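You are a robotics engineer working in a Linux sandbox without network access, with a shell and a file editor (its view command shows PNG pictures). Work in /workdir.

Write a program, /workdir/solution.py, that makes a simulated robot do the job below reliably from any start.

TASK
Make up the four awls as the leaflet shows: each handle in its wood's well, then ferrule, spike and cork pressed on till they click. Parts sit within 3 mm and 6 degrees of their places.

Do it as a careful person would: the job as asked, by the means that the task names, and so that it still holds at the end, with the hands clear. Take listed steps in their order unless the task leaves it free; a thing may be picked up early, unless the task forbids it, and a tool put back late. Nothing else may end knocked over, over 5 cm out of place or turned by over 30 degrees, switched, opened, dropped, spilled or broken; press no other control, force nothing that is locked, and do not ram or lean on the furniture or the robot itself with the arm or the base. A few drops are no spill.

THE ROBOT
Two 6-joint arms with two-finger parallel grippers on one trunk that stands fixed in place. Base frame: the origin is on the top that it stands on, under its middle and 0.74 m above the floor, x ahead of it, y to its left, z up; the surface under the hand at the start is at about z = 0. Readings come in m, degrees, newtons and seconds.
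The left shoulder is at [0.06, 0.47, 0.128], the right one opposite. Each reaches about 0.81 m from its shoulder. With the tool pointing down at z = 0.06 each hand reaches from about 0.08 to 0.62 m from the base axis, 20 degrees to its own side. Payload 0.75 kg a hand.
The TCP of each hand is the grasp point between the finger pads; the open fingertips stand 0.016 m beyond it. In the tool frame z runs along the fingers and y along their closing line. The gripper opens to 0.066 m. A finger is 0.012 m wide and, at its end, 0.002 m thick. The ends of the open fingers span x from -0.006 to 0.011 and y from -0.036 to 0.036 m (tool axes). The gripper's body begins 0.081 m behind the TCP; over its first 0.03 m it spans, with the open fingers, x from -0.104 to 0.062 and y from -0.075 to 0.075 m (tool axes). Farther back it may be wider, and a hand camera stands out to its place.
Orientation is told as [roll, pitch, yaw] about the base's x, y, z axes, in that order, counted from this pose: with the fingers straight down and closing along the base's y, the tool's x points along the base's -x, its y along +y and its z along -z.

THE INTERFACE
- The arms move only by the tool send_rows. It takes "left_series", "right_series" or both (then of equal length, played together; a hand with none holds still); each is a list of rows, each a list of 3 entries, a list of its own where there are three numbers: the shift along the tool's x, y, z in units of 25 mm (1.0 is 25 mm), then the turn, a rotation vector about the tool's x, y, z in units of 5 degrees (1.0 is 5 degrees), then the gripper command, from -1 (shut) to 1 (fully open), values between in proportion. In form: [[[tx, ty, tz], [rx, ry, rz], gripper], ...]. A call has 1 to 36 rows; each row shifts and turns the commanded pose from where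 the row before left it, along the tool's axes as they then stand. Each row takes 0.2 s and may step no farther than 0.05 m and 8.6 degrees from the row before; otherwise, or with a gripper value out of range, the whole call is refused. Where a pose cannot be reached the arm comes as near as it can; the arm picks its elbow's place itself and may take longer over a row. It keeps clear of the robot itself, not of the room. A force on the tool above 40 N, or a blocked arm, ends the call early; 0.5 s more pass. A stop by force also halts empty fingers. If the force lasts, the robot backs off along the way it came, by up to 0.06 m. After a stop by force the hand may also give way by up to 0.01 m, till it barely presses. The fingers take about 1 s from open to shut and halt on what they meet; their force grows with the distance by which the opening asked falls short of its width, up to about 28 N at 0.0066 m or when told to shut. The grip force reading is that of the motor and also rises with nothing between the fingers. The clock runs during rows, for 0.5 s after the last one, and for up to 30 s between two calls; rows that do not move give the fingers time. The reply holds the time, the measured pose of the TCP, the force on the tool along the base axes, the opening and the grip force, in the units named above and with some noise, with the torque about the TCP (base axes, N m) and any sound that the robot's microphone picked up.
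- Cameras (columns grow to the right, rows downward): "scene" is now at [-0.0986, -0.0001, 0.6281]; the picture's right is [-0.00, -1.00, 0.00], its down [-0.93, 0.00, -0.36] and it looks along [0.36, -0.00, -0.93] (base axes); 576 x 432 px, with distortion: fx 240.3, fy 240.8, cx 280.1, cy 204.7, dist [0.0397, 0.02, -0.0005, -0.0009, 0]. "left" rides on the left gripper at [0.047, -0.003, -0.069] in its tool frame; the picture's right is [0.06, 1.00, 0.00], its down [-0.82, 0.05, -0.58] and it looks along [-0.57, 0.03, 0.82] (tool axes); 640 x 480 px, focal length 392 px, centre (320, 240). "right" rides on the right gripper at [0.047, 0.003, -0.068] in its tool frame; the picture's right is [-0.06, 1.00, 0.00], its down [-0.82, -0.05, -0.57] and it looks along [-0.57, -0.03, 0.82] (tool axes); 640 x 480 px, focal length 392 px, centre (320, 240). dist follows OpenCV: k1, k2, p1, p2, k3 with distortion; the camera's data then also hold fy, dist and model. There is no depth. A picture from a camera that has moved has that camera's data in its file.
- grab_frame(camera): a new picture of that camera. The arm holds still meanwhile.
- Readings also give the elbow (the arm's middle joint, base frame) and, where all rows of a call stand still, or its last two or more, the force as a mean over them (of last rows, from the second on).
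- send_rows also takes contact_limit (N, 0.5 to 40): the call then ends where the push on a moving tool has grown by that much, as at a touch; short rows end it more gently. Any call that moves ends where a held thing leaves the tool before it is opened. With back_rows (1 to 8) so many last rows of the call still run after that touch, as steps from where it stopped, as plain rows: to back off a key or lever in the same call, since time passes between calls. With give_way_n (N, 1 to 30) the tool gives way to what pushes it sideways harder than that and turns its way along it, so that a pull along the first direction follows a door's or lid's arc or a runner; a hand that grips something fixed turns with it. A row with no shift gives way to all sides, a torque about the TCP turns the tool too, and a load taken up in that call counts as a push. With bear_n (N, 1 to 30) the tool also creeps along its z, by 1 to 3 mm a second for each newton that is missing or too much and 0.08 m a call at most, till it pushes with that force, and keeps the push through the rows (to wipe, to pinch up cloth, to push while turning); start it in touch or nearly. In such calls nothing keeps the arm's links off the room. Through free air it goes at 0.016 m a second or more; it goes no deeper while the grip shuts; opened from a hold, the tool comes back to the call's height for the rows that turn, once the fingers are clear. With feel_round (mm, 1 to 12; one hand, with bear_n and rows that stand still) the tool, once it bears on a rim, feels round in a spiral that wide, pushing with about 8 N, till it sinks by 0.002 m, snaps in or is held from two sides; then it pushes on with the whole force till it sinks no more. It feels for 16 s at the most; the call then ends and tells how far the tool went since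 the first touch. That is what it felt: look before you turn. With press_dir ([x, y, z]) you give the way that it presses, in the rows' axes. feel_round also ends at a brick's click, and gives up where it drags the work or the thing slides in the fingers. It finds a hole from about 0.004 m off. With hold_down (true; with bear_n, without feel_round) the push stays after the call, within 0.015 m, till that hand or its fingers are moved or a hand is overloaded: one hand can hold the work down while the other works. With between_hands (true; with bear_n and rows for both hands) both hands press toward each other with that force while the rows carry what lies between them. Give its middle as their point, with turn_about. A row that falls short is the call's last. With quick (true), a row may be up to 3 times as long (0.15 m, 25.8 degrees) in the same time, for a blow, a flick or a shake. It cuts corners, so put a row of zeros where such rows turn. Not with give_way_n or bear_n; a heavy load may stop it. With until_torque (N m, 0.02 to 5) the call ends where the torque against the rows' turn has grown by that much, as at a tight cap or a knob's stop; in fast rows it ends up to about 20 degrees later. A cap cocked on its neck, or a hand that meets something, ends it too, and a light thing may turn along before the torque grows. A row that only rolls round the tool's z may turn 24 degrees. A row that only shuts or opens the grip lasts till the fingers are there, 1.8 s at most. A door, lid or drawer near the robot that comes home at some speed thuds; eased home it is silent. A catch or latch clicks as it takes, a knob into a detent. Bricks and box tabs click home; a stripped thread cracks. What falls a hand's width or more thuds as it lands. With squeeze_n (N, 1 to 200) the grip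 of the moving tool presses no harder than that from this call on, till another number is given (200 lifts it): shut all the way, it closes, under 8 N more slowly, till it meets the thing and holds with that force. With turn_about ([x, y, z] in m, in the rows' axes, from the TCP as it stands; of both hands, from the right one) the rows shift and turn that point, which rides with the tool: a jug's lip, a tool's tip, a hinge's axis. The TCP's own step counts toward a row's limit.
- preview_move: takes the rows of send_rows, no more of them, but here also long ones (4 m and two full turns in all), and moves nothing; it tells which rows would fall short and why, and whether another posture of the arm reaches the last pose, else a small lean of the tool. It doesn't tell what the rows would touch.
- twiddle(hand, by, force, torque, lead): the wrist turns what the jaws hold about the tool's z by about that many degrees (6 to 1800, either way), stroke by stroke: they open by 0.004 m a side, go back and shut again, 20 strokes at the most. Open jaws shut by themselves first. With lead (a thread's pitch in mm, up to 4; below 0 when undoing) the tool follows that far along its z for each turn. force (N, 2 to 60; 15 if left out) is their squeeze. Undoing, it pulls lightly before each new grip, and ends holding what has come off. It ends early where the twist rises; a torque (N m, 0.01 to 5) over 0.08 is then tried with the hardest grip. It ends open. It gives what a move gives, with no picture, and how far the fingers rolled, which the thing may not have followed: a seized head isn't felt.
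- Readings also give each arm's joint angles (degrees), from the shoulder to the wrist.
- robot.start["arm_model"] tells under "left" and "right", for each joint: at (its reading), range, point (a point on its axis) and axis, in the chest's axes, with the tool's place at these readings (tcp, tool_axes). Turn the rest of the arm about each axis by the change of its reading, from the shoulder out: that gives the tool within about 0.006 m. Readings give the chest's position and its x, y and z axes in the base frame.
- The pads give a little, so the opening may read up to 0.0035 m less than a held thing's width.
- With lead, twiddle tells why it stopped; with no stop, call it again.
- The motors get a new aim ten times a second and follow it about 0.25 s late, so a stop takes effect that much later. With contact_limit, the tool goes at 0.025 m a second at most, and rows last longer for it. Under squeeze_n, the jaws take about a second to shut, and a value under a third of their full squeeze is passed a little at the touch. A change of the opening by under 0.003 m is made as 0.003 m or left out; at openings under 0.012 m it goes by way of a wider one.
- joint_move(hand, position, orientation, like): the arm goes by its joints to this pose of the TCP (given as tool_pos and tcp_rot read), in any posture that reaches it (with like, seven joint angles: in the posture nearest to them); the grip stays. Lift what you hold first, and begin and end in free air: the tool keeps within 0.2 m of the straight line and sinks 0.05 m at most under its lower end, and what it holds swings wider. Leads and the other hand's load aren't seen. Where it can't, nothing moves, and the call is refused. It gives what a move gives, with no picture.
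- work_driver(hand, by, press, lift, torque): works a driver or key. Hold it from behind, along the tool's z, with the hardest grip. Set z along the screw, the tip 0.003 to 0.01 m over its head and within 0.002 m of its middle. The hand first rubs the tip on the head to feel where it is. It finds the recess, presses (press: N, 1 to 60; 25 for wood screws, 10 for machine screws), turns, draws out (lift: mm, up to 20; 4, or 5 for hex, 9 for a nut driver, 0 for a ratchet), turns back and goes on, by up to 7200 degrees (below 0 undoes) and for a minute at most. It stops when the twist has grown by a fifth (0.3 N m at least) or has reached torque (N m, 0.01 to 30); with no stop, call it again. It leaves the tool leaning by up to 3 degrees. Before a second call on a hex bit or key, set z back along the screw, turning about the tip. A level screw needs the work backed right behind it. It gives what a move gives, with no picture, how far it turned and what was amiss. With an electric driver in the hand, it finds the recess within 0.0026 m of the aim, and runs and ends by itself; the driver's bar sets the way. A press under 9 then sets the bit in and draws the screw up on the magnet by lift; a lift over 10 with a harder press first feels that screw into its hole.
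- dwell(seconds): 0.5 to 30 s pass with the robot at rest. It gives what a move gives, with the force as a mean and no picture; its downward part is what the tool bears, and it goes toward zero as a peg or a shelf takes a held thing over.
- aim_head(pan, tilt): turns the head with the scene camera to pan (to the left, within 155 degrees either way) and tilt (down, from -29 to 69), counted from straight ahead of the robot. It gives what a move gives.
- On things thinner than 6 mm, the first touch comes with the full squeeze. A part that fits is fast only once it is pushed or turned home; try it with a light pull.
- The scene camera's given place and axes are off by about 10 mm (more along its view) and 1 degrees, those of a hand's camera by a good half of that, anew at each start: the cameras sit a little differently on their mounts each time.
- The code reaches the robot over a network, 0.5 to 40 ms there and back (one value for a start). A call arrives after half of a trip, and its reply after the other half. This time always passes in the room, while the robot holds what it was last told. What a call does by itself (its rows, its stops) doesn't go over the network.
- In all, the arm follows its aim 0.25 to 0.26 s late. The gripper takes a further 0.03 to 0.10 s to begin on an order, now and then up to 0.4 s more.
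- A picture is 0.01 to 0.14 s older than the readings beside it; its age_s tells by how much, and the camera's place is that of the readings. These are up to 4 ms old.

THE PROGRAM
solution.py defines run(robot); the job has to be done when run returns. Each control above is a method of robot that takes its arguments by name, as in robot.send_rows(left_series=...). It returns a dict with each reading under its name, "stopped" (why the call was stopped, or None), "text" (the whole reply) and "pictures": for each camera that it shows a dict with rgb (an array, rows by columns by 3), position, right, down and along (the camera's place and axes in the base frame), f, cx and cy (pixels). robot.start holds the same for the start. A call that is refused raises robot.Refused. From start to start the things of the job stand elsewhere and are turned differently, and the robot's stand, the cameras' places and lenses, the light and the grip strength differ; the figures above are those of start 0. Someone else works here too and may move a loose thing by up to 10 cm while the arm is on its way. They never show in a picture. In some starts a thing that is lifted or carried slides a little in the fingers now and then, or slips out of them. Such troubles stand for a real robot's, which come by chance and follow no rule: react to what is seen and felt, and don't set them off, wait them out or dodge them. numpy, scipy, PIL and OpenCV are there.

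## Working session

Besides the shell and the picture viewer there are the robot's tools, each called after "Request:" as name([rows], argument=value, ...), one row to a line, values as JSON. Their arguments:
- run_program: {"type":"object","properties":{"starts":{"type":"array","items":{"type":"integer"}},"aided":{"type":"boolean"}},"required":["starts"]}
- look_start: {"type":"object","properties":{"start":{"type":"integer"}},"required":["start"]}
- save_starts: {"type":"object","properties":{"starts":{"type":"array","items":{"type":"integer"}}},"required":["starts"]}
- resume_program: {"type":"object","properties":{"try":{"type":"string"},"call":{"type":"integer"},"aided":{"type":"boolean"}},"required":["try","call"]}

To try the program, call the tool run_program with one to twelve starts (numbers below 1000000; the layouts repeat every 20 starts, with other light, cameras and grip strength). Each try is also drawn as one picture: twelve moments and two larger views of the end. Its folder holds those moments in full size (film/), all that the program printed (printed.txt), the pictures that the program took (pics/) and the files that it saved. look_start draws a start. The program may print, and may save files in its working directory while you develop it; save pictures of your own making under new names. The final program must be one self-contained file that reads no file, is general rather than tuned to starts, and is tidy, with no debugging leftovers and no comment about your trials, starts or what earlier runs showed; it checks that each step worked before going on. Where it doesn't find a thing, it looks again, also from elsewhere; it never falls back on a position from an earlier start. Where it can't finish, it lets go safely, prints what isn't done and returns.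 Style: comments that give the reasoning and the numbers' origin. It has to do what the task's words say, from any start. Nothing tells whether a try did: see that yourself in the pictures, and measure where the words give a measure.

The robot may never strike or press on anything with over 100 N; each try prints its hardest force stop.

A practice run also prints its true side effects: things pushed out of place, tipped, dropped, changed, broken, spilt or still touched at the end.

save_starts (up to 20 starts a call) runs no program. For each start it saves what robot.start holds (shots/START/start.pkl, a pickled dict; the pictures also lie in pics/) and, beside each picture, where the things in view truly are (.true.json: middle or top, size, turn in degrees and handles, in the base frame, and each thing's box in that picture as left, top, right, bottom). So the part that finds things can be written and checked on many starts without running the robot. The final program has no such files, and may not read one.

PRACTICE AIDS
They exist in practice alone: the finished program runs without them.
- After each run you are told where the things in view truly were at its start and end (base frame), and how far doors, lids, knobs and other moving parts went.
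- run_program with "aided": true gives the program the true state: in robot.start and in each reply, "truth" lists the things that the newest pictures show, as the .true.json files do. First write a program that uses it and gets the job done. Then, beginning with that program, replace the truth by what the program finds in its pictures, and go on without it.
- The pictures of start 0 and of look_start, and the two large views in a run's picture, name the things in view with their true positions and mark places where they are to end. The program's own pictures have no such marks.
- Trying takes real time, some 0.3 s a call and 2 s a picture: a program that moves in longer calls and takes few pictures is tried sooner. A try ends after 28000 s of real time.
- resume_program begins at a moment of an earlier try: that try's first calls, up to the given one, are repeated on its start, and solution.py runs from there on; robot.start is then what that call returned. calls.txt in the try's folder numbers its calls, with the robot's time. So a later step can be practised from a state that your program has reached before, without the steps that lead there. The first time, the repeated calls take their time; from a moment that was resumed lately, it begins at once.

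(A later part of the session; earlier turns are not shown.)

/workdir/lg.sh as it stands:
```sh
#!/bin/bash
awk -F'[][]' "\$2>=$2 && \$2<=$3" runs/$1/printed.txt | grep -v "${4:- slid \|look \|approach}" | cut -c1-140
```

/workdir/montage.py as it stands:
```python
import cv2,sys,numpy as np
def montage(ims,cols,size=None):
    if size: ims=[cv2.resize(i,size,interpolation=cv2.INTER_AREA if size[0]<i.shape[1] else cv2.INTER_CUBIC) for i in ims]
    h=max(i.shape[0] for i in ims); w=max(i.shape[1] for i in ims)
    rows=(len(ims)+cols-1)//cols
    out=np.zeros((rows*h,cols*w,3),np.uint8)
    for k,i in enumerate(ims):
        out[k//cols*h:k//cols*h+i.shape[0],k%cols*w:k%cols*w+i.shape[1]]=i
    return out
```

```bash
cd /workdir; for s in 18 19 33 34 21 23 25 27; do echo == $s; grep -E 'SETBACK|TRUTH|Traceback|Not done|All four|spent|Error|REFUSED|DROPPED' runs/040_start$s/printed.txt | grep -v 'dropped on purpose' | cut -c1-130 | awk '{k=$0; sub(/^\[[0-9]+\] /,"",k); if (k==p) {c++} else {if (c) print "   (x" c " more)"; c=0; print}; p=k}' | head -40; done
```

```text
== 18
[96] DROPPED handle [405.1 415.0  94.2]
[217] TRUTH unmodelled steel spike [ 314.0 -239.0   52.0] 0
[217] TRUTH unmodelled steel spike [ 326.0 -277.0   52.0] 0
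[217] TRUTH unmodelled steel spike [ 339.0 -315.0   52.0] 0
[217] TRUTH unmodelled steel spike [ 352.0 -352.0   52.0] 0
[260] DROPPED ferrule [396.4 367.2  55.0]
[320] SETBACK the ferrule did not click
[504] DROPPED spike [ 420.2 -219.7  200.2]
[651] SETBACK the spike was gone
[658] SETBACK the spike was not seen
[746] DROPPED cork [254.6 213.6  52.6]
All four awls are made up.
spent 1805 of 2070 s, cpu 196, calls 1006, t 2001
== 19
[94] DROPPED handle [186.9 373.5  91.0]
[103] TRUTH unmodelled padauk handle [178.0 432.0  15.0] 98
[392] SETBACK the handle was out of reach
   (x10 more)
[425] DROPPED ferrule [ 328.4 -218.6   46.2]
[434] TRUTH unmodelled brass ferrule [ 333.0 -217.0    7.0] 0
[643] DROPPED spike [334.4 -57.1 113.4]
[652] TRUTH unmodelled steel spike [247.0 131.0 148.0] 1
[654] TRUTH unmodelled steel spike [262.0 124.0 103.0] 12
[656] TRUTH unmodelled steel spike [262.0 125.0 113.0] 13
[668] SETBACK the spike did not come to rest in its place
   (x2 more)
[770] SETBACK the spike would not go in
[809] SETBACK the spike did not come to rest in its place
[879] SETBACK the spike would not go in
[924] SETBACK the spike did not come to rest in its place
[985] SETBACK the spike would not go in
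   (x1 more)
[1067] SETBACK the spike did not come to rest in its place
   (x2 more)
[1115] SETBACK the spike was not between the fingers
[1122] TRUTH unmodelled steel spike [232.0 467.0 229.0] 43
[1131] DROPPED cork [217.2  75.8 172.1]
[1141] TRUTH unmodelled cork guard [ 57.0 -10.0  12.0] 0
[1141] TRUTH unmodelled steel spike [288.0 452.0   2.0] 90
[1153] SETBACK an awl did not stand upright
[1324] SETBACK the handle was out of reach
   (x1 more)
Traceback (most recent call last):
spent 2297 of 2590 s, cpu 218, calls 1326, t 2578
== 33
[126] DROPPED handle [256.4 -12.4 180.0]
[134] TRUTH unmodelled padauk handle [280.0 -61.0  50.0] 74
[242] SETBACK the handle was not seen
   (x8 more)
[535] SETBACK stopped in row 7 (right hand): the force on the tool passed its limit at 40 N (the readings are from after the stop)
[543] SETBACK the handle was not seen
[552] SETBACK the ferrule was not seen
[552] TRUTH unmodelled brass ferrule [375.0  56.0   7.0] 0
[662] DROPPED ferrule [ 99.8 198.0  36.5]
[671] TRUTH unmodelled brass ferrule [ 99.0 197.0   7.0] 0
[928] DROPPED spike [ 256.3 -122.2  200.0]
[936] TRUTH unmodelled steel spike [ 360.0 -162.0    2.0] 90
[1038] DROPPED cork [ 134.2 -345.2   55.2]
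[1047] TRUTH unmodelled cork guard [ 138.0 -352.0    8.0] 93
[1225] SETBACK the handle was not seen
Not done: the handle of the padauk awl, the ferrule of the padauk awl, the spike of the padauk awl, the cork of the padauk awl
spent 2610 of 3292 s, cpu 578, calls 1528, t 3391
== 34
[98] DROPPED handle [355.6 119.8 222.7]
[277] DROPPED ferrule [230.0  65.8 118.4]
[340] SETBACK the ferrule did not click
[531] DROPPED cork [218.9 -50.6  98.0]
[600] DROPPED spike [ 272.1 -334.3  116.3]
[609] TRUTH unmodelled steel spike [359.0   4.0 146.0] 1
[611] TRUTH unmodelled steel spike [364.0  17.0  97.0] 11
[613] SETBACK an awl did not stand upright
[613] TRUTH unmodelled steel spike [366.0  19.0  99.0] 13
[620] SETBACK the spike slid in the fingers
[620] TRUTH unmodelled steel spike [352.0 -61.0 143.0] 13
[627] TRUTH unmodelled steel spike [ 245.0 -368.0   99.0] 11
[646] SETBACK the spike did not come to rest in its place
   (x2 more)
[701] SETBACK stopped in row 9 (right hand): the held thing left the tool; the commanded pose is now the measured one
[708] TRUTH unmodelled steel spike [ 275.0 -330.0   30.0] 90
[836] SETBACK the spike did not come to rest in its place
   (x1 more)
[866] SETBACK an awl did not stand upright
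[884] SETBACK the spike did not come to rest in its place
[905] TRUTH unmodelled steel spike [ 333.0 -334.0   18.0] 113
[920] SETBACK the spike was not seen
   (x2 more)
All four awls are made up.
spent 2260 of 2583 s, cpu 240, calls 1254, t 2495
== 21
[102] DROPPED handle [249.0 431.5  91.8]
[197] SETBACK a pose was out of reach
[269] DROPPED ferrule [162.0 298.5  58.1]
[578] DROPPED spike [410.3 -15.7 187.7]
[641] SETBACK the spike was not where it had been
   (x2 more)
[658] SETBACK something stood in the way to the spike
[662] SETBACK the spike was not where it had been
[665] SETBACK the spike was out of reach
   (x5 more)
[678] SETBACK the cork was not seen
[678] TRUTH unmodelled cork guard [294.0 -56.0   8.0] 93
[844] SETBACK the spike was not seen
[851] SETBACK the spike was not where it had been
   (x2 more)
[891] SETBACK the spike did not come to rest in its place
[898] TRUTH unmodelled steel spike [ 305.0 -143.0   58.0] 90
[900] TRUTH unmodelled steel spike [ 320.0 -145.0   21.0] 90
[905] SETBACK the spike did not come to rest in its place
[912] TRUTH unmodelled steel spike [ 202.0 -163.0   66.0] 90
[914] TRUTH unmodelled steel spike [ 219.0 -163.0   22.0] 90
[919] SETBACK the spike did not come to rest in its place
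[926] TRUTH unmodelled steel spike [ 263.0 -251.0   66.0] 90
[928] TRUTH unmodelled steel spike [ 274.0 -239.0   22.0] 90
[930] SETBACK the spike did not come to rest in its place
[937] TRUTH unmodelled steel spike [209.0  -4.0  77.0] 90
[939] TRUTH unmodelled steel spike [216.0   7.0  39.0] 90
[944] SETBACK the spike did not come to rest in its place
[951] TRUTH unmodelled steel spike [ 313.0 -176.0   85.0] 90
[953] TRUTH unmodelled steel spike [ 323.0 -166.0   39.0] 90
[958] SETBACK the spike did not come to rest in its place
[965] TRUTH unmodelled steel spike [ 172.0 -142.0   85.0] 90
[967] TRUTH unmodelled steel spike [ 178.0 -130.0   39.0] 90
[972] SETBACK the spike did not come to rest in its place
[979] TRUTH unmodelled steel spike [ 163.0 -273.0   87.0] 90
[981] TRUTH unmodelled steel spike [ 172.0 -263.0   40.0] 90
[986] SETBACK the spike did not come to rest in its place
[993] TRUTH unmodelled steel spike [201.0 -76.0  83.0] 90
[995] TRUTH unmodelled steel spike [190.0 -65.0  40.0] 89
[999] SETBACK the spike did not come to rest in its place
== 23
[113] DROPPED handle [239.4 314.0  90.6]
[258] DROPPED ferrule [291.9 173.3 146.8]
[267] TRUTH unmodelled brass ferrule [293.0 177.0  39.0] 0
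[291] TRUTH unmodelled drilled spike block [ 362.0 -183.0   14.0] 0
[736] DROPPED spike [ 363.8 -106.6  117.8]
[746] TRUTH unmodelled steel spike [ 439.0 -125.0    2.0] 90
[890] DROPPED cork [  88.1 -133.3  354.2]
[899] TRUTH unmodelled cork guard [ 39.0 -41.0  12.0] 0
[1201] SETBACK the ferrule was out of reach
   (x11 more)
Not done: the ferrule of the boxwood awl, the spike of the boxwood awl, the cork of the boxwood awl
spent 2300 of 2767 s, cpu 381, calls 1326, t 2819
== 25
[179] DROPPED handle [433.6 138.1 195.9]
[229] SETBACK the handle was not seen
[229] TRUTH unmodelled purpleheart handle [169.0  85.0  15.0] 99
[430] DROPPED ferrule [463.0  48.8  63.7]
[503] DROPPED cork [257.8 -43.5 154.9]
[569] DROPPED spike [ 414.8 -374.0  108.7]
[578] TRUTH unmodelled steel spike [357.0   6.0 149.0] 1
[580] SETBACK an awl did not stand upright
[580] TRUTH unmodelled steel spike [365.0  19.0 107.0] 11
[587] TRUTH unmodelled steel spike [356.0 -61.0 151.0] 11
[589] SETBACK an awl did not stand upright
[589] TRUTH unmodelled steel spike [365.0 -46.0 105.0] 11
[596] SETBACK the spike slid in the fingers
[596] TRUTH unmodelled steel spike [ 399.0 -404.0   93.0] 11
[603] TRUTH unmodelled steel spike [ 353.0 -123.0  163.0] 8
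[605] SETBACK an awl did not stand upright
[605] TRUTH unmodelled steel spike [ 367.0 -108.0  119.0] 10
[612] SETBACK the spike slid in the fingers
[632] SETBACK the spike did not come to rest in its place
   (x2 more)
[693] TRUTH unmodelled steel spike [ 430.0 -366.0   30.0] 90
[743] TRUTH unmodelled steel spike [ 429.0 -365.0   30.0] 90
[822] SETBACK the spike was not seen
   (x2 more)
All four awls are made up.
spent 2103 of 2413 s, cpu 236, calls 1205, t 2355
== 27
[118] DROPPED handle [255.7 125.2 179.5]
[315] DROPPED ferrule [308.4  83.7 132.6]
[473] SETBACK an awl did not stand upright
[514] SETBACK the ferrule did not click
[554] DROPPED spike [269.1 214.9 231.4]
[694] SETBACK the spike was not where it had been
[697] SETBACK the spike was out of reach
   (x9 more)
[785] DROPPED cork [ 284.2 -253.1   59.8]
[794] TRUTH unmodelled cork guard [ 289.0 -217.0    8.0] 91
[946] SETBACK something stood in the way to the spike
[952] SETBACK the spike was not where it had been
   (x1 more)
[961] SETBACK the spike was out of reach
   (x8 more)
Not done: the spike of the purpleheart awl, the cork of the purpleheart awl
spent 1779 of 2145 s, cpu 282, calls 992, t 1972
```

```bash
cd /workdir && ./lg.sh 040_start27 554 700 'slid \|look \|vacancy\|costs' | cut -c1-170 | head -40; echo; ./lg.sh 040_start21 578 668 'slid \|look \|vacancy\|costs' | cut -c1-170 | head -50; cat pv.py; cat dev.py
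```

```text
[554] !! None thud
[554] DROPPED spike [269.1 214.9 231.4]
[556] SETBACK dropped on purpose
[557] forget spike [269.0 215.3 231.2]
[562] new spike None [177.3 220.8   2.5] 0.00 [ 1.0  1.0  1.0 82.0  0.9]
[562] plan spike [ 351.5 -107.3   53.9] left 1.70 25 to [263.8 236.1]
[565] base 0.91 part 0.98 [-0.0 20.0  5.9] [-0.2  0.1]
[565] see spike 0.98
[565] approach spike True [-1.0  1.6  1.1  0.0  0.0  0.0]
[567] base 0.90 part 0.84 [ 0.0 20.1  5.9] [-0.3 -0.0]
[567] see spike 0.90
[567] approach spike False [0.0 0.5 0.4 0.0 0.0 0.0]
[568] trim [ 0.7 -0.6  1.8]
[569] trim [-0.1 -0.4 -0.8]
[570] grip spike 3.40
[573] held 0.82 [ 0.2 -0.2 -0.2  0.0 -0.1  0.0]
[573] stop True [263.8 236.1  66.1] [-0.0 -0.0  1.0] 1.05 q [-32.2   1.8 114.8 -30.6  59.1  87.9]
[576] base 0.75 [ -0.0  95.9 -22.3] [ 0.0 -0.0]
[576] held 0.92 [ 0.1 -0.1 -0.2  0.0 -0.1 -0.0]
[578] base 0.80 [ -0.4  96.2 -22.5] [ 0.0 -0.1]
[578] held 0.94 [ 0.1  0.2 -0.2  0.2 -0.2 -0.0]
[578] line up [-1.1 -1.7  1.3] axis [ 0.0 -0.5]
[579] trimmed [0.1 0.7 2.5]
[580] felt [0.0 1.7 3.4] [-1.7, 0.5, -1.7]
[581] felt [ 0.9  1.4 -1.6] [0.0, -0.7, -0.5]
[581] dipped 0 0.00 [ 0.9  1.4 -7.6] [0.0, -0.7, -0.5]
[582] held 0.93 [ 0.0 -0.1 -0.3  0.1 -0.2 -0.0]
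[582] dipped seen [ 0.8  1.2 -7.8]
[583] lowered [0.2 0.4 4.8] [-0.4, -0.3, -0.4]
[584] felt [ 0.0 -0.1  8.2] [0.2, -0.9, 1.1]
[585] felt [ 0.6 -1.4  7.9] [-3.1, 1.9, 7.0]
[586] felt [ 0.3 -1.3  7.9] [-1.1, 0.7, 5.9]
[590] base 0.86 part 0.93 [-0.1  0.0 56.0] [0.1 0.1]
[590] see spike 0.93
[590] press plan left 0.47 0.00
[590] press plan right 3.45 55.00
[593] new spike None [189.5 215.3  19.1] 21.00 [ 0.7  0.7  0.8 38.0  0.6]
[593] base 0.89 part 0.88 [-0.1 -0.0 56.0] [ 0.2 -0.2]
[593] see spike 0.88
[593] approach spike True [ 0.8 -0.8  0.0  0.0  0.0  0.0]

[578] !! None thud
[578] DROPPED spike [410.3 -15.7 187.7]
[580] SETBACK dropped on purpose
[582] forget spike [410.4 -15.2 187.5]
[587] new spike None [459.7 -44.1   2.5] 0.00 [ 0.9  1.0  0.6 80.0  0.5]
[587] plan spike [ 510.5 -182.8   53.8] right 2.06 25 to [364.2  60.8]
[590] base 0.93 part 0.82 [-0.0 20.1  6.0] [-0.1 -0.2]
[590] see spike 0.82
[590] approach spike True [1.2 0.2 0.7 0.0 0.0 0.0]
[592] base 0.89 part 0.78 [ 0.0 19.9  6.0] [-0.1  0.0]
[592] see spike 0.89
[592] approach spike False [ 0.0 -0.0 -0.1  0.0  0.0  0.0]
[593] trim [1.0 1.0 2.6]
[594] trim [-0.0  0.2  0.2]
[595] grip spike 3.60
[598] held 0.94 [ 0.1 -0.1 -0.7 -0.1 -0.0 -0.0]
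[598] stop True [364.2  60.8  66.0] [-0.0 -0.0  1.0] 1.44 q [ 63.7  50.8  43.4 -14.0  66.2  38.1]
[601] base 0.91 [ -0.1 -32.2 -22.3] [-0.0 -0.0]
[601] held 0.93 [-0.3 -0.2 -0.6 -0.2  0.2  0.0]
[603] base 0.94 [ -0.5 -32.8 -22.3] [0.2 0.0]
[603] held 0.91 [-0.2 -0.1 -0.7 -0.1  0.2 -0.0]
[603] line up [3.0 1.0 3.0] axis [0.4 0.5]
[605] base 0.89 [ -0.7 -32.6 -22.3] [0.3 0.1]
[605] held 0.94 [-0.1 -0.2 -0.7 -0.2  0.1 -0.0]
[605] line up [ 2.2 -0.3 -0.6] axis [0.1 0.3]
[606] trimmed [-1.7 -0.2  1.9]
[607] trimmed [-0.3 -0.4  4.6]
[608] felt [-1.4 -1.2 10.2] [0.2, -2.2, -0.9]
[609] felt [-1.5 -0.9  5.6] [-2.9, -5.9, -2.8]
[610] felt [-1.3 -1.0  3.5] [-0.5, -1.9, -0.9]
[611] felt [-0.7 -1.5 -2.7] [-0.6, -2.4, -1.9]
[611] dipped 0 0.00 [-0.7 -1.5 -8.7] [-0.6, -2.4, -1.9]
[612] held 0.95 [ 0.1  0.0 -0.8 -0.1  0.0 -0.0]
[612] dipped seen [-0.7 -1.2 -8.9]
[613] lowered [-0.6 -0.2  6.9] [-1.4, -3.3, -0.1]
[614] felt [-0.1 -0.6  8.9] [3.3, 8.0, 2.0]
[615] felt [ 0.1 -0.5  7.8] [0.6, 1.3, 0.4]
[616] felt [ 0.2 -0.8  8.0] [-1.4, -3.7, -2.5]
[620] base 0.92 part 0.94 [-0.2  0.2 56.0] [-0.0 -0.3]
[620] see spike 0.94
[620] press plan left 0.32 5.00
[620] press plan right 0.70 25.00
[624] new spike None [476.7 -56.0   2.5] 0.00 [ 0.8  1.0  1.0 76.0  0.7]
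[624] base 0.93 part 0.94 [-0.2  0.3 56.0] [-0.2 -0.1]
[624] see spike 0.94
[624] approach spike True [-0.0  0.6  0.0  0.0  0.0  0.0]
[626] base 0.96 part 0.80 [-0.1  0.4 55.9] [-0.4 -0.1]
[626] see spike 0.96
[626] approach spike False [-0.2  0.3  0.1  0.0  0.0  0.0]
[627] trim [-0.6 -0.1  2.7]
import sys,glob,cv2,numpy as np
from montage import *
run=sys.argv[1]; ims=[]; have=sorted(int(f[-8:-4]) for f in glob.glob('/workdir/runs/%s/o[0-9]*.png'%run))
for n in sys.argv[2:]:
    k=max(h for h in have if h<=int(n)); im=cv2.imread('/workdir/runs/%s/o%04d.png'%(run,k)); cv2.putText(im,'[%d]'%k,(5,20),0,0.6,(0,0,255),2); ims.append(im)
cv2.imwrite('v/m.png',montage(ims,min(3 if len(ims)>4 else 2,len(ims))))
import pickle, glob, json, sys, time
from montage import *
exec(''.join(open(f).read() for f in sorted(glob.glob('/workdir/src/[a-y]_*.py'))))
exec(open('/workdir/devhook.py').read())
np.set_printoptions(precision=2, suppress=True, linewidth=190, floatmode='fixed')
TW=np.array([1e3,1e3,1e3,57.3,57.3,57.3])
def overlay(pic,bodies,blockers,crop=None,zoom=1,gain=1.0,flip=True):
    im=np.clip(pic.rgb[:,:,::-1]*gain,0,255).astype('u1'); o=np.zeros(2)
    if crop is not None:
        (u,v),h=crop; u=int(np.clip(u,h,pic.size[0]-h)); v=int(np.clip(v,h,pic.size[1]-h)); im=im[v-h:v+h,u-h:u+h]; o=np.array([u-h,v-h])
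    im=cv2.resize(im,None,fx=zoom,fy=zoom,interpolation=cv2.INTER_CUBIC)
    for b,col in zip(bodies,[(0,0,255),(0,255,0),(255,0,255),(255,255,0),(0,255,255)]*9):
        for u in pic.outline(b,blockers)[1]: cv2.circle(im,tuple(int(round(a)) for a in (u-o+.5)*zoom-.5),1 if zoom>2 else 0,col,-1)
    return im[::-1,::-1].copy() if flip else im
def logpic(e):
    hand=Body(finger_shape(e['opening']),e['hand']); cam=Body(None,e['cam'],hand); return Picture(e['shot'],cam),hand
def section(pic,T,half,z0,z1,res=8,gain=1.0):
    z=T[:3,2]; x=unit(np.cross(z,pic.eye-T[:3,3]))
    u,v=np.meshgrid(np.arange(-half*res,half*res+1)/res,np.arange(z1*res,z0*res-1,-1)/res)
    P=T[:3,3]+u[...,None]*MM*x+v[...,None]*MM*z; px=pic.project(P)[0].astype('f4')
    return np.clip(cv2.remap(pic.rgb,px[...,0],px[...,1],cv2.INTER_CUBIC)[:,:,::-1]*gain,0,255).astype('u1')
def hcat(ims):
    h=max(i.shape[0] for i in ims); return np.hstack([np.pad(i,((0,h-i.shape[0]),(0,4),(0,0))) for i in ims])
def sets():
    return {int(f.split('start')[1].split('/')[0]):pickle.load(open(f,'rb')) for f in sorted(glob.glob('/workdir/runs/02[01]*/pics.pkl'))}
KN={k.name:k for k in (HANDLES,FERRULES,SPIKES,CORKS,HOLDER)}
def rundir(d): return d if '/' in d else '/workdir/runs/'+d
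def load(d,n=None,log=False):
    """job at the last checkpoint at or before call n; with log, it can replay on"""
    d=rundir(d); ck=pickle.load(open(d+'/checks.pkl','rb')); k=max(x for x in ck if n is None or x<=n)
    class Start: start={}
    r=Logged(None,pickle.load(open(d+'/log.pkl','rb')),k) if log else Logged(Start,n=k)
    job=r.job=thaw(ck[k],r); return job
def replay(d,n):
    """the job just after it has dealt with call n"""
    job=load(d,n,True); job.robot.stop_at=n+1; DEV['most']=99
    try: job.work()
    except Abort as e: print('stopped',e)
    return job
def shot(job,log,n):
    """puts the job's arm in the state of picture n of a log, and returns arm and picture"""
    name,kw,rep=log[n]; arm=job.bench.arms[kw['camera']=='right']
    for a in job.bench.arms: a.take(log[max(k for k in log if k<n and 'left_opening' in log[k][2])][2]); a.correct(None)
    class R:
        pending=None; 
        def grab_frame(self,camera):
            r=dict(rep); r['pictures']={k:dict(s,rgb=cv2.imdecode(np.frombuffer(s['rgb'],'u1'),1) if isinstance(s['rgb'],bytes) else s['rgb']) for k,s in rep['pictures'].items()}; return r
    R.n=n; old=arm.robot; arm.robot=R(); pic=arm.picture(); arm.robot=old
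    job.bench.calibration.update(arm,pic,job.bench.blockers(arm)); return arm,pic
def getlog(d): return pickle.load(open(rundir(d)+'/log.pkl','rb'))
def frames(log,first=0): return [n for n in log if n>=first and log[n][0]=='grab_frame' and log[n][1]['camera']!='scene']
Bench.missed=set(); Part.wedged=False; Bench.labels=property(lambda s: Body(LABELS,np.eye(4),s.rack), lambda s,v: None)
```

```bash
cd /workdir && ./lg.sh 040_start27 686 700 'slid \|look \|vacancy\|costs' | cut -c1-170 | head -20; echo; ./lg.sh 040_start27 938 962 'slid \|look \|vacancy\|costs' | cut -c1-170 | head -30; echo;  ./lg.sh 040_start21 634 666 'slid \|look \|vacancy\|costs' | cut -c1-170 | head -50; echo; ./lg.sh 040_start21 836 895 'slid \|look \|vacancy\|costs' | cut -c1-170 | head -70; python pv.py 040_start27 562 593 692 694 946 952
```

```text
[686] !! None snap
[686] press 6 [-0.2 -0.0 -1.2] [1.8, -3.0, 16.2] 0.00 True
[690] base 0.93 part 0.90 [ 0.0  0.0 56.0] [-0.1  0.0]
[690] see spike 0.93
[690] plan spike [189.5 215.3  19.1] left 8.97 -70 to [264.2  43.8]
[694] see spike 0.57
[694] approach spike True [   2.1   -6.2  -38.6 -100.7 -121.8   16.1]
[694] SETBACK the spike was not where it had been
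[697] plan spike [180.2 219.5   2.5] left inf -150 to [264.2  43.8]
[697] SETBACK the spike was out of reach
[700] plan spike [180.2 219.5   2.5] left inf -150 to [264.2  43.8]
[700] SETBACK the spike was out of reach

[939] base 0.85 part 0.87 [ -0.1   0.2 133.0] [-0.1 -0.4]
[939] see cork 0.87
[939] press plan left 0.18 0.00
[939] press plan right 5.15 55.00
[942] base 0.87 part 0.92 [ -0.1   0.3 133.0] [ 0.0 -0.4]
[942] see cork 0.92
[942] plan spike [190.2 214.4  19.1] left 10.83 -75 to [264.2  43.8]
[946] see spike 0.56
[946] approach spike True [ 2.9 -4.0  0.0  0.9 -0.7 -2.9]
[946] SETBACK something stood in the way to the spike
[949] plan spike [192.7 210.1  19.1] left 12.65 -80 to [264.2  43.8]
[952] see spike 0.68
[952] approach spike True [ -3.6   1.2 -12.5  14.6  15.1  -2.7]
[952] SETBACK the spike was not where it had been
[955] plan spike [185.8 213.7   2.5] left 11.62 85 to [264.2  43.8]
[958] see spike 0.62
[958] approach spike True [   7.8   -4.0  -26.6 -115.7 -119.7  -38.1]
[958] SETBACK the spike was not where it had been
[961] plan spike [177.6 221.0   2.5] left inf -150 to [264.2  43.8]
[961] SETBACK the spike was out of reach

[637] base 0.97 part 0.88 [-0.0  0.2 56.0] [-0.5  0.3]
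[637] see spike 0.97
[637] plan spike [476.7 -56.0   2.5] right 9.39 -90 to [364.6  -2.6]
[641] see spike 0.67
[641] approach spike True [ 15.4   0.1   0.0  -0.0  -0.0 177.2]
[641] SETBACK the spike was not where it had been
[644] plan spike [458.7 -46.7   2.5] left inf -150 to [364.6  -2.6]
[644] drag right 4.77 [ 0.3 -0.2 -0.9] [-50.0 -86.6   0.0]
[648] see spike 0.86
[648] approach spike True [-26.5  26.2   0.0  -0.0  -0.0 177.7]
[648] SETBACK the spike was not where it had been
[649] plan spike [471.9 -53.8   2.5] right 10.92 -90 to [364.6  -2.6]
[652] new spike None [449.1 -39.5   2.5] 0.00 [ 1.0  0.8  0.7 68.0  0.6]
[652] see spike 0.50
[652] approach spike True [14.3 -7.0 -0.0 -0.0  0.0 -3.8]
[652] SETBACK the spike was not where it had been
[655] plan spike [463.0 -47.1   2.5] left inf -150 to [364.6  -2.6]
[655] drag right 10.83 [ 0.4 -0.3 -0.9] [-50.0 -86.6   0.0]
[658] see spike 0.78
[658] approach spike True [-10.7   9.0   0.0  -0.0  -0.0   4.4]
[658] SETBACK something stood in the way to the spike
[659] plan spike [486.7 -60.5   2.5] right 12.60 -55 to [364.6  -2.6]
[662] see spike 0.79
[662] approach spike True [ -17.6   25.0    0.0    0.0    0.0 -177.8]
[662] SETBACK the spike was not where it had been
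[665] plan spike [451.3 -39.5   2.5] left inf -150 to [364.6  -2.6]
[665] SETBACK the spike was out of reach

[837] forget spike [466.7 -45.6   2.5]
[837] base 0.85 part 0.90 [ -0.2   0.3 133.0] [-0.1  0.1]
[837] see cork 0.90
[837] press plan left 0.14 5.00
[837] press plan right 1.05 30.00
[840] new spike None [474.8 -54.8   2.5] 0.00 [ 0.8  1.0  0.9 77.0  0.7]
[840] base 0.89 part 0.93 [ -0.2   0.3 132.9] [ 0.2 -0.2]
[840] see cork 0.93
[840] plan spike [449.1 -39.5   2.5] right 9.97 -80 to [364.6  -2.6]
[844] see spike 0.48
[844] forget spike [442.3 -35.7   2.5]
[844] SETBACK the spike was not seen
[847] plan spike [469.7 -51.9   2.5] right 13.15 -90 to [364.6  -2.6]
[851] see spike 0.86
[851] approach spike True [  23.2   -1.9   -0.0   -0.0   -0.0 -178.5]
[851] SETBACK the spike was not where it had been
[854] plan spike [472.6 -52.5   2.5] right 15.36 90 to [364.6  -2.6]
[857] see spike 0.79
[857] approach spike True [  1.9  10.8  -0.0   0.0   0.0 179.1]
[857] SETBACK the spike was not where it had been
[860] plan spike [451.3 -39.5   2.5] right 15.65 85 to [364.6  -2.6]
[863] see spike 0.63
[863] approach spike True [ 3.2 -1.4  0.0  0.0  0.0 -0.6]
[865] see spike 0.65
[865] approach spike False [  10.6   -5.5    0.0    0.0    0.0 -179.8]
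[865] SETBACK the spike was not where it had been
[868] plan spike [477.3 -55.2   2.5] right 16.70 90 to [364.6  -2.6]
[872] new spike None [446.9 -38.2   2.5] 0.00 [ 0.9  1.0  0.7 70.0  0.6]
[872] see spike 0.77
[872] approach spike True [ 2.5  0.6  0.0 -0.0  0.0 -2.3]
[874] see spike 0.57
[874] approach spike False [ 3.3 -1.5  0.0  0.0  0.0  0.3]
[875] trim [ 1.3 -0.1  0.1]
[876] trim [1.1 0.5 0.3]
[878] grip spike 3.60
[881] held searched 0.53 0.72
[881] held 0.72 [ 0.3  0.6 -5.0  0.0  0.0 -0.5]
[881] stop False [ 163.7 -153.7    2.5] [0.5 0.9 0.0] 6.11 q [ 69.5  26.2 100.6   1.0  53.8  10.2]
[884] held searched 0.57 0.62
[884] held 0.57 [-0.4  0.2 -0.3  0.1  0.2  0.2]
[886] held searched 0.54 0.60
[886] held 0.54 [-0.5  0.3 -0.3  0.1  0.1  0.1]
[887] felt [0.3 0.1 6.5] [-0.9, -1.4, -1.1]
[888] felt [-0.6 -0.1  2.4] [0.2, 2.3, -1.3]
[889] felt [0.2 0.4 0.6] [-0.8, -2.2, 0.1]
[891] SETBACK the spike did not come to rest in its place
[895] stop False [ 291.5 -137.7    2.5] [ 1.0 -0.3  0.0] 6.29 q [48.3 33.4 88.9  1.2 58.6 64.0]
```

View /workdir/v/m.png

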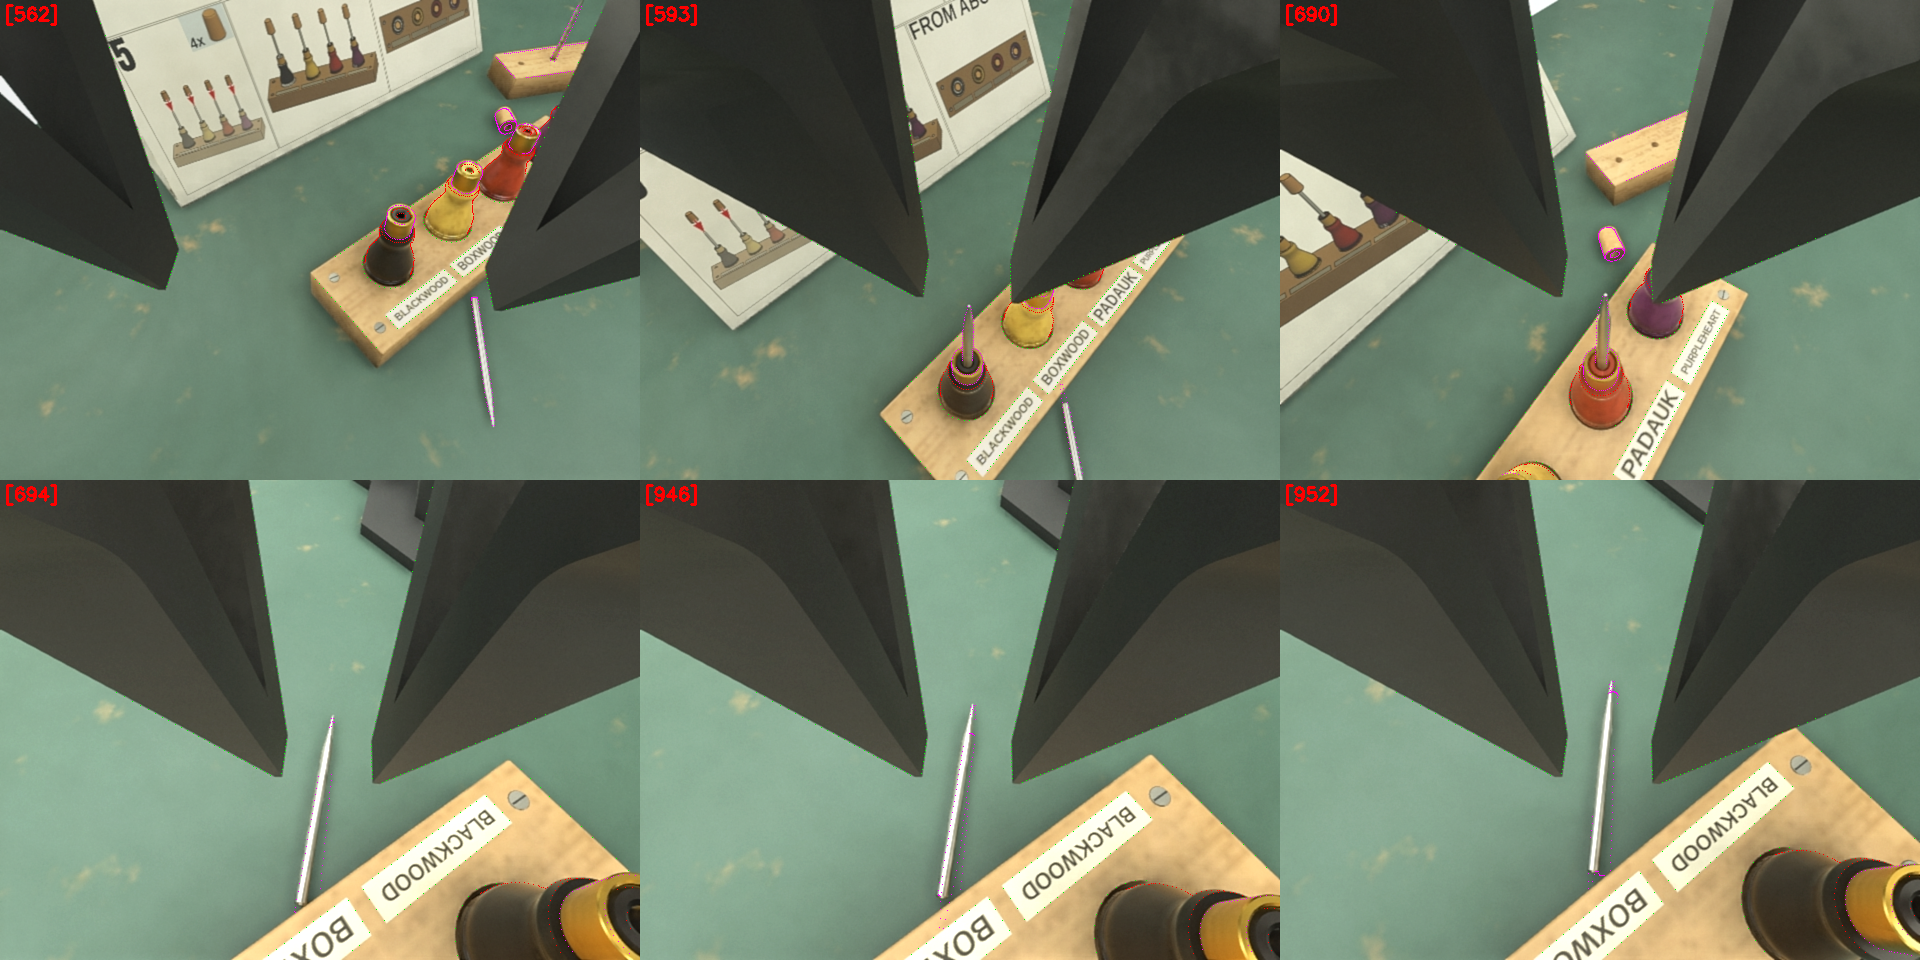

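```bash
cd /workdir && for d in runs/03[0-79]_start*; do awk -v d=$(basename $d) '/ plan /{k=$3} /held searched/{a=$4;b=$5;getline; if (b>a+0.05 || ($0 ~ /held/ )) print d,k,a,b,$0}' $d/printed.txt; done | cut -c1-120 | awk '{s=$0; gsub(/[\[\]]/," ",s); n=split(s,f," "); m=0; for(i=n-5;i<=n;i++){v=f[i]<0?-f[i]:f[i]; if(v>m)m=v}; if (m>2.2) print}' | head -70; ls runs | tail -50 | tr '\n' ' '
```

```text
033_start0 cork 0.41 0.66 [546] held 0.66 [-1.2  0.5  2.9 -0.9 -3.4  0.4]
034_start6 handle 0.93 0.96 [91] held 0.96 [-1.0  1.9 -4.8  1.6  0.9 -0.0]
034_start8 handle 0.68 0.98 [117] held 0.98 [ 0.4  0.1 -4.2 -0.3 -0.7  0.0]
035_start16 cork 0.67 0.79 [392] held 0.79 [-0.1 -0.5  0.9  2.5 -0.2  0.8]
035_start3 cork 0.42 0.82 [583] held 0.82 [-0.4  2.6 -2.5  2.8  0.3  0.0]
036_start8 handle 0.93 0.96 [98] held 0.96 [ 0.5 -0.2 -4.2 -0.1 -0.3 -0.0]
036_start8 handle 0.92 0.93 [125] held 0.93 [ 3.3 -1.5  0.7 -1.2 -2.5  0.0]
036_start8 handle 0.66 0.79 [157] held 0.79 [-4.5  3.2  0.1  2.2  3.2  0.1]
036_start8 ferrule 1.00 0.97 [545] held 0.97 [ 0.5  0.1 -3.0 -0.0 -0.8 -0.0]
037_start11 spike 0.62 0.82 [398] held 0.82 [ 4.7 -2.3 -4.5 -3.0 -5.9 -0.0]
037_start4 cork 0.88 0.80 [672] held 0.88 [ 0.6 -0.1  2.7  0.8  0.8  0.6]
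039_start2 cork 0.59 0.85 [805] held 0.85 [-0.7  1.1 -3.8 -6.2 -3.6 -0.0]
039_start6 handle 0.82 0.86 [119] held 0.86 [-0.4 -2.6 -4.5 -2.0  0.4 -0.0]
028_start11 028_start12 028_start13 028_start14 028_start15 028_start16 028_start17 028_start18 028_start19 029_start6 030_start0 031_start16 032_start0 032_start1 033_start0 033_start1 034_start0 034_start2 034_start6 034_start8 035_start10 035_start16 035_start3 035_start8 036_start1 036_start10 036_start3 036_start8 037_start11 037_start12 037_start4 037_start5 037_start7 037_start9 038_start0 038_start13 038_start14 038_start15 039_start16 039_start17 039_start2 039_start6 040_start18 040_start19 040_start21 040_start23 040_start25 040_start27 040_start33 040_start34 
```

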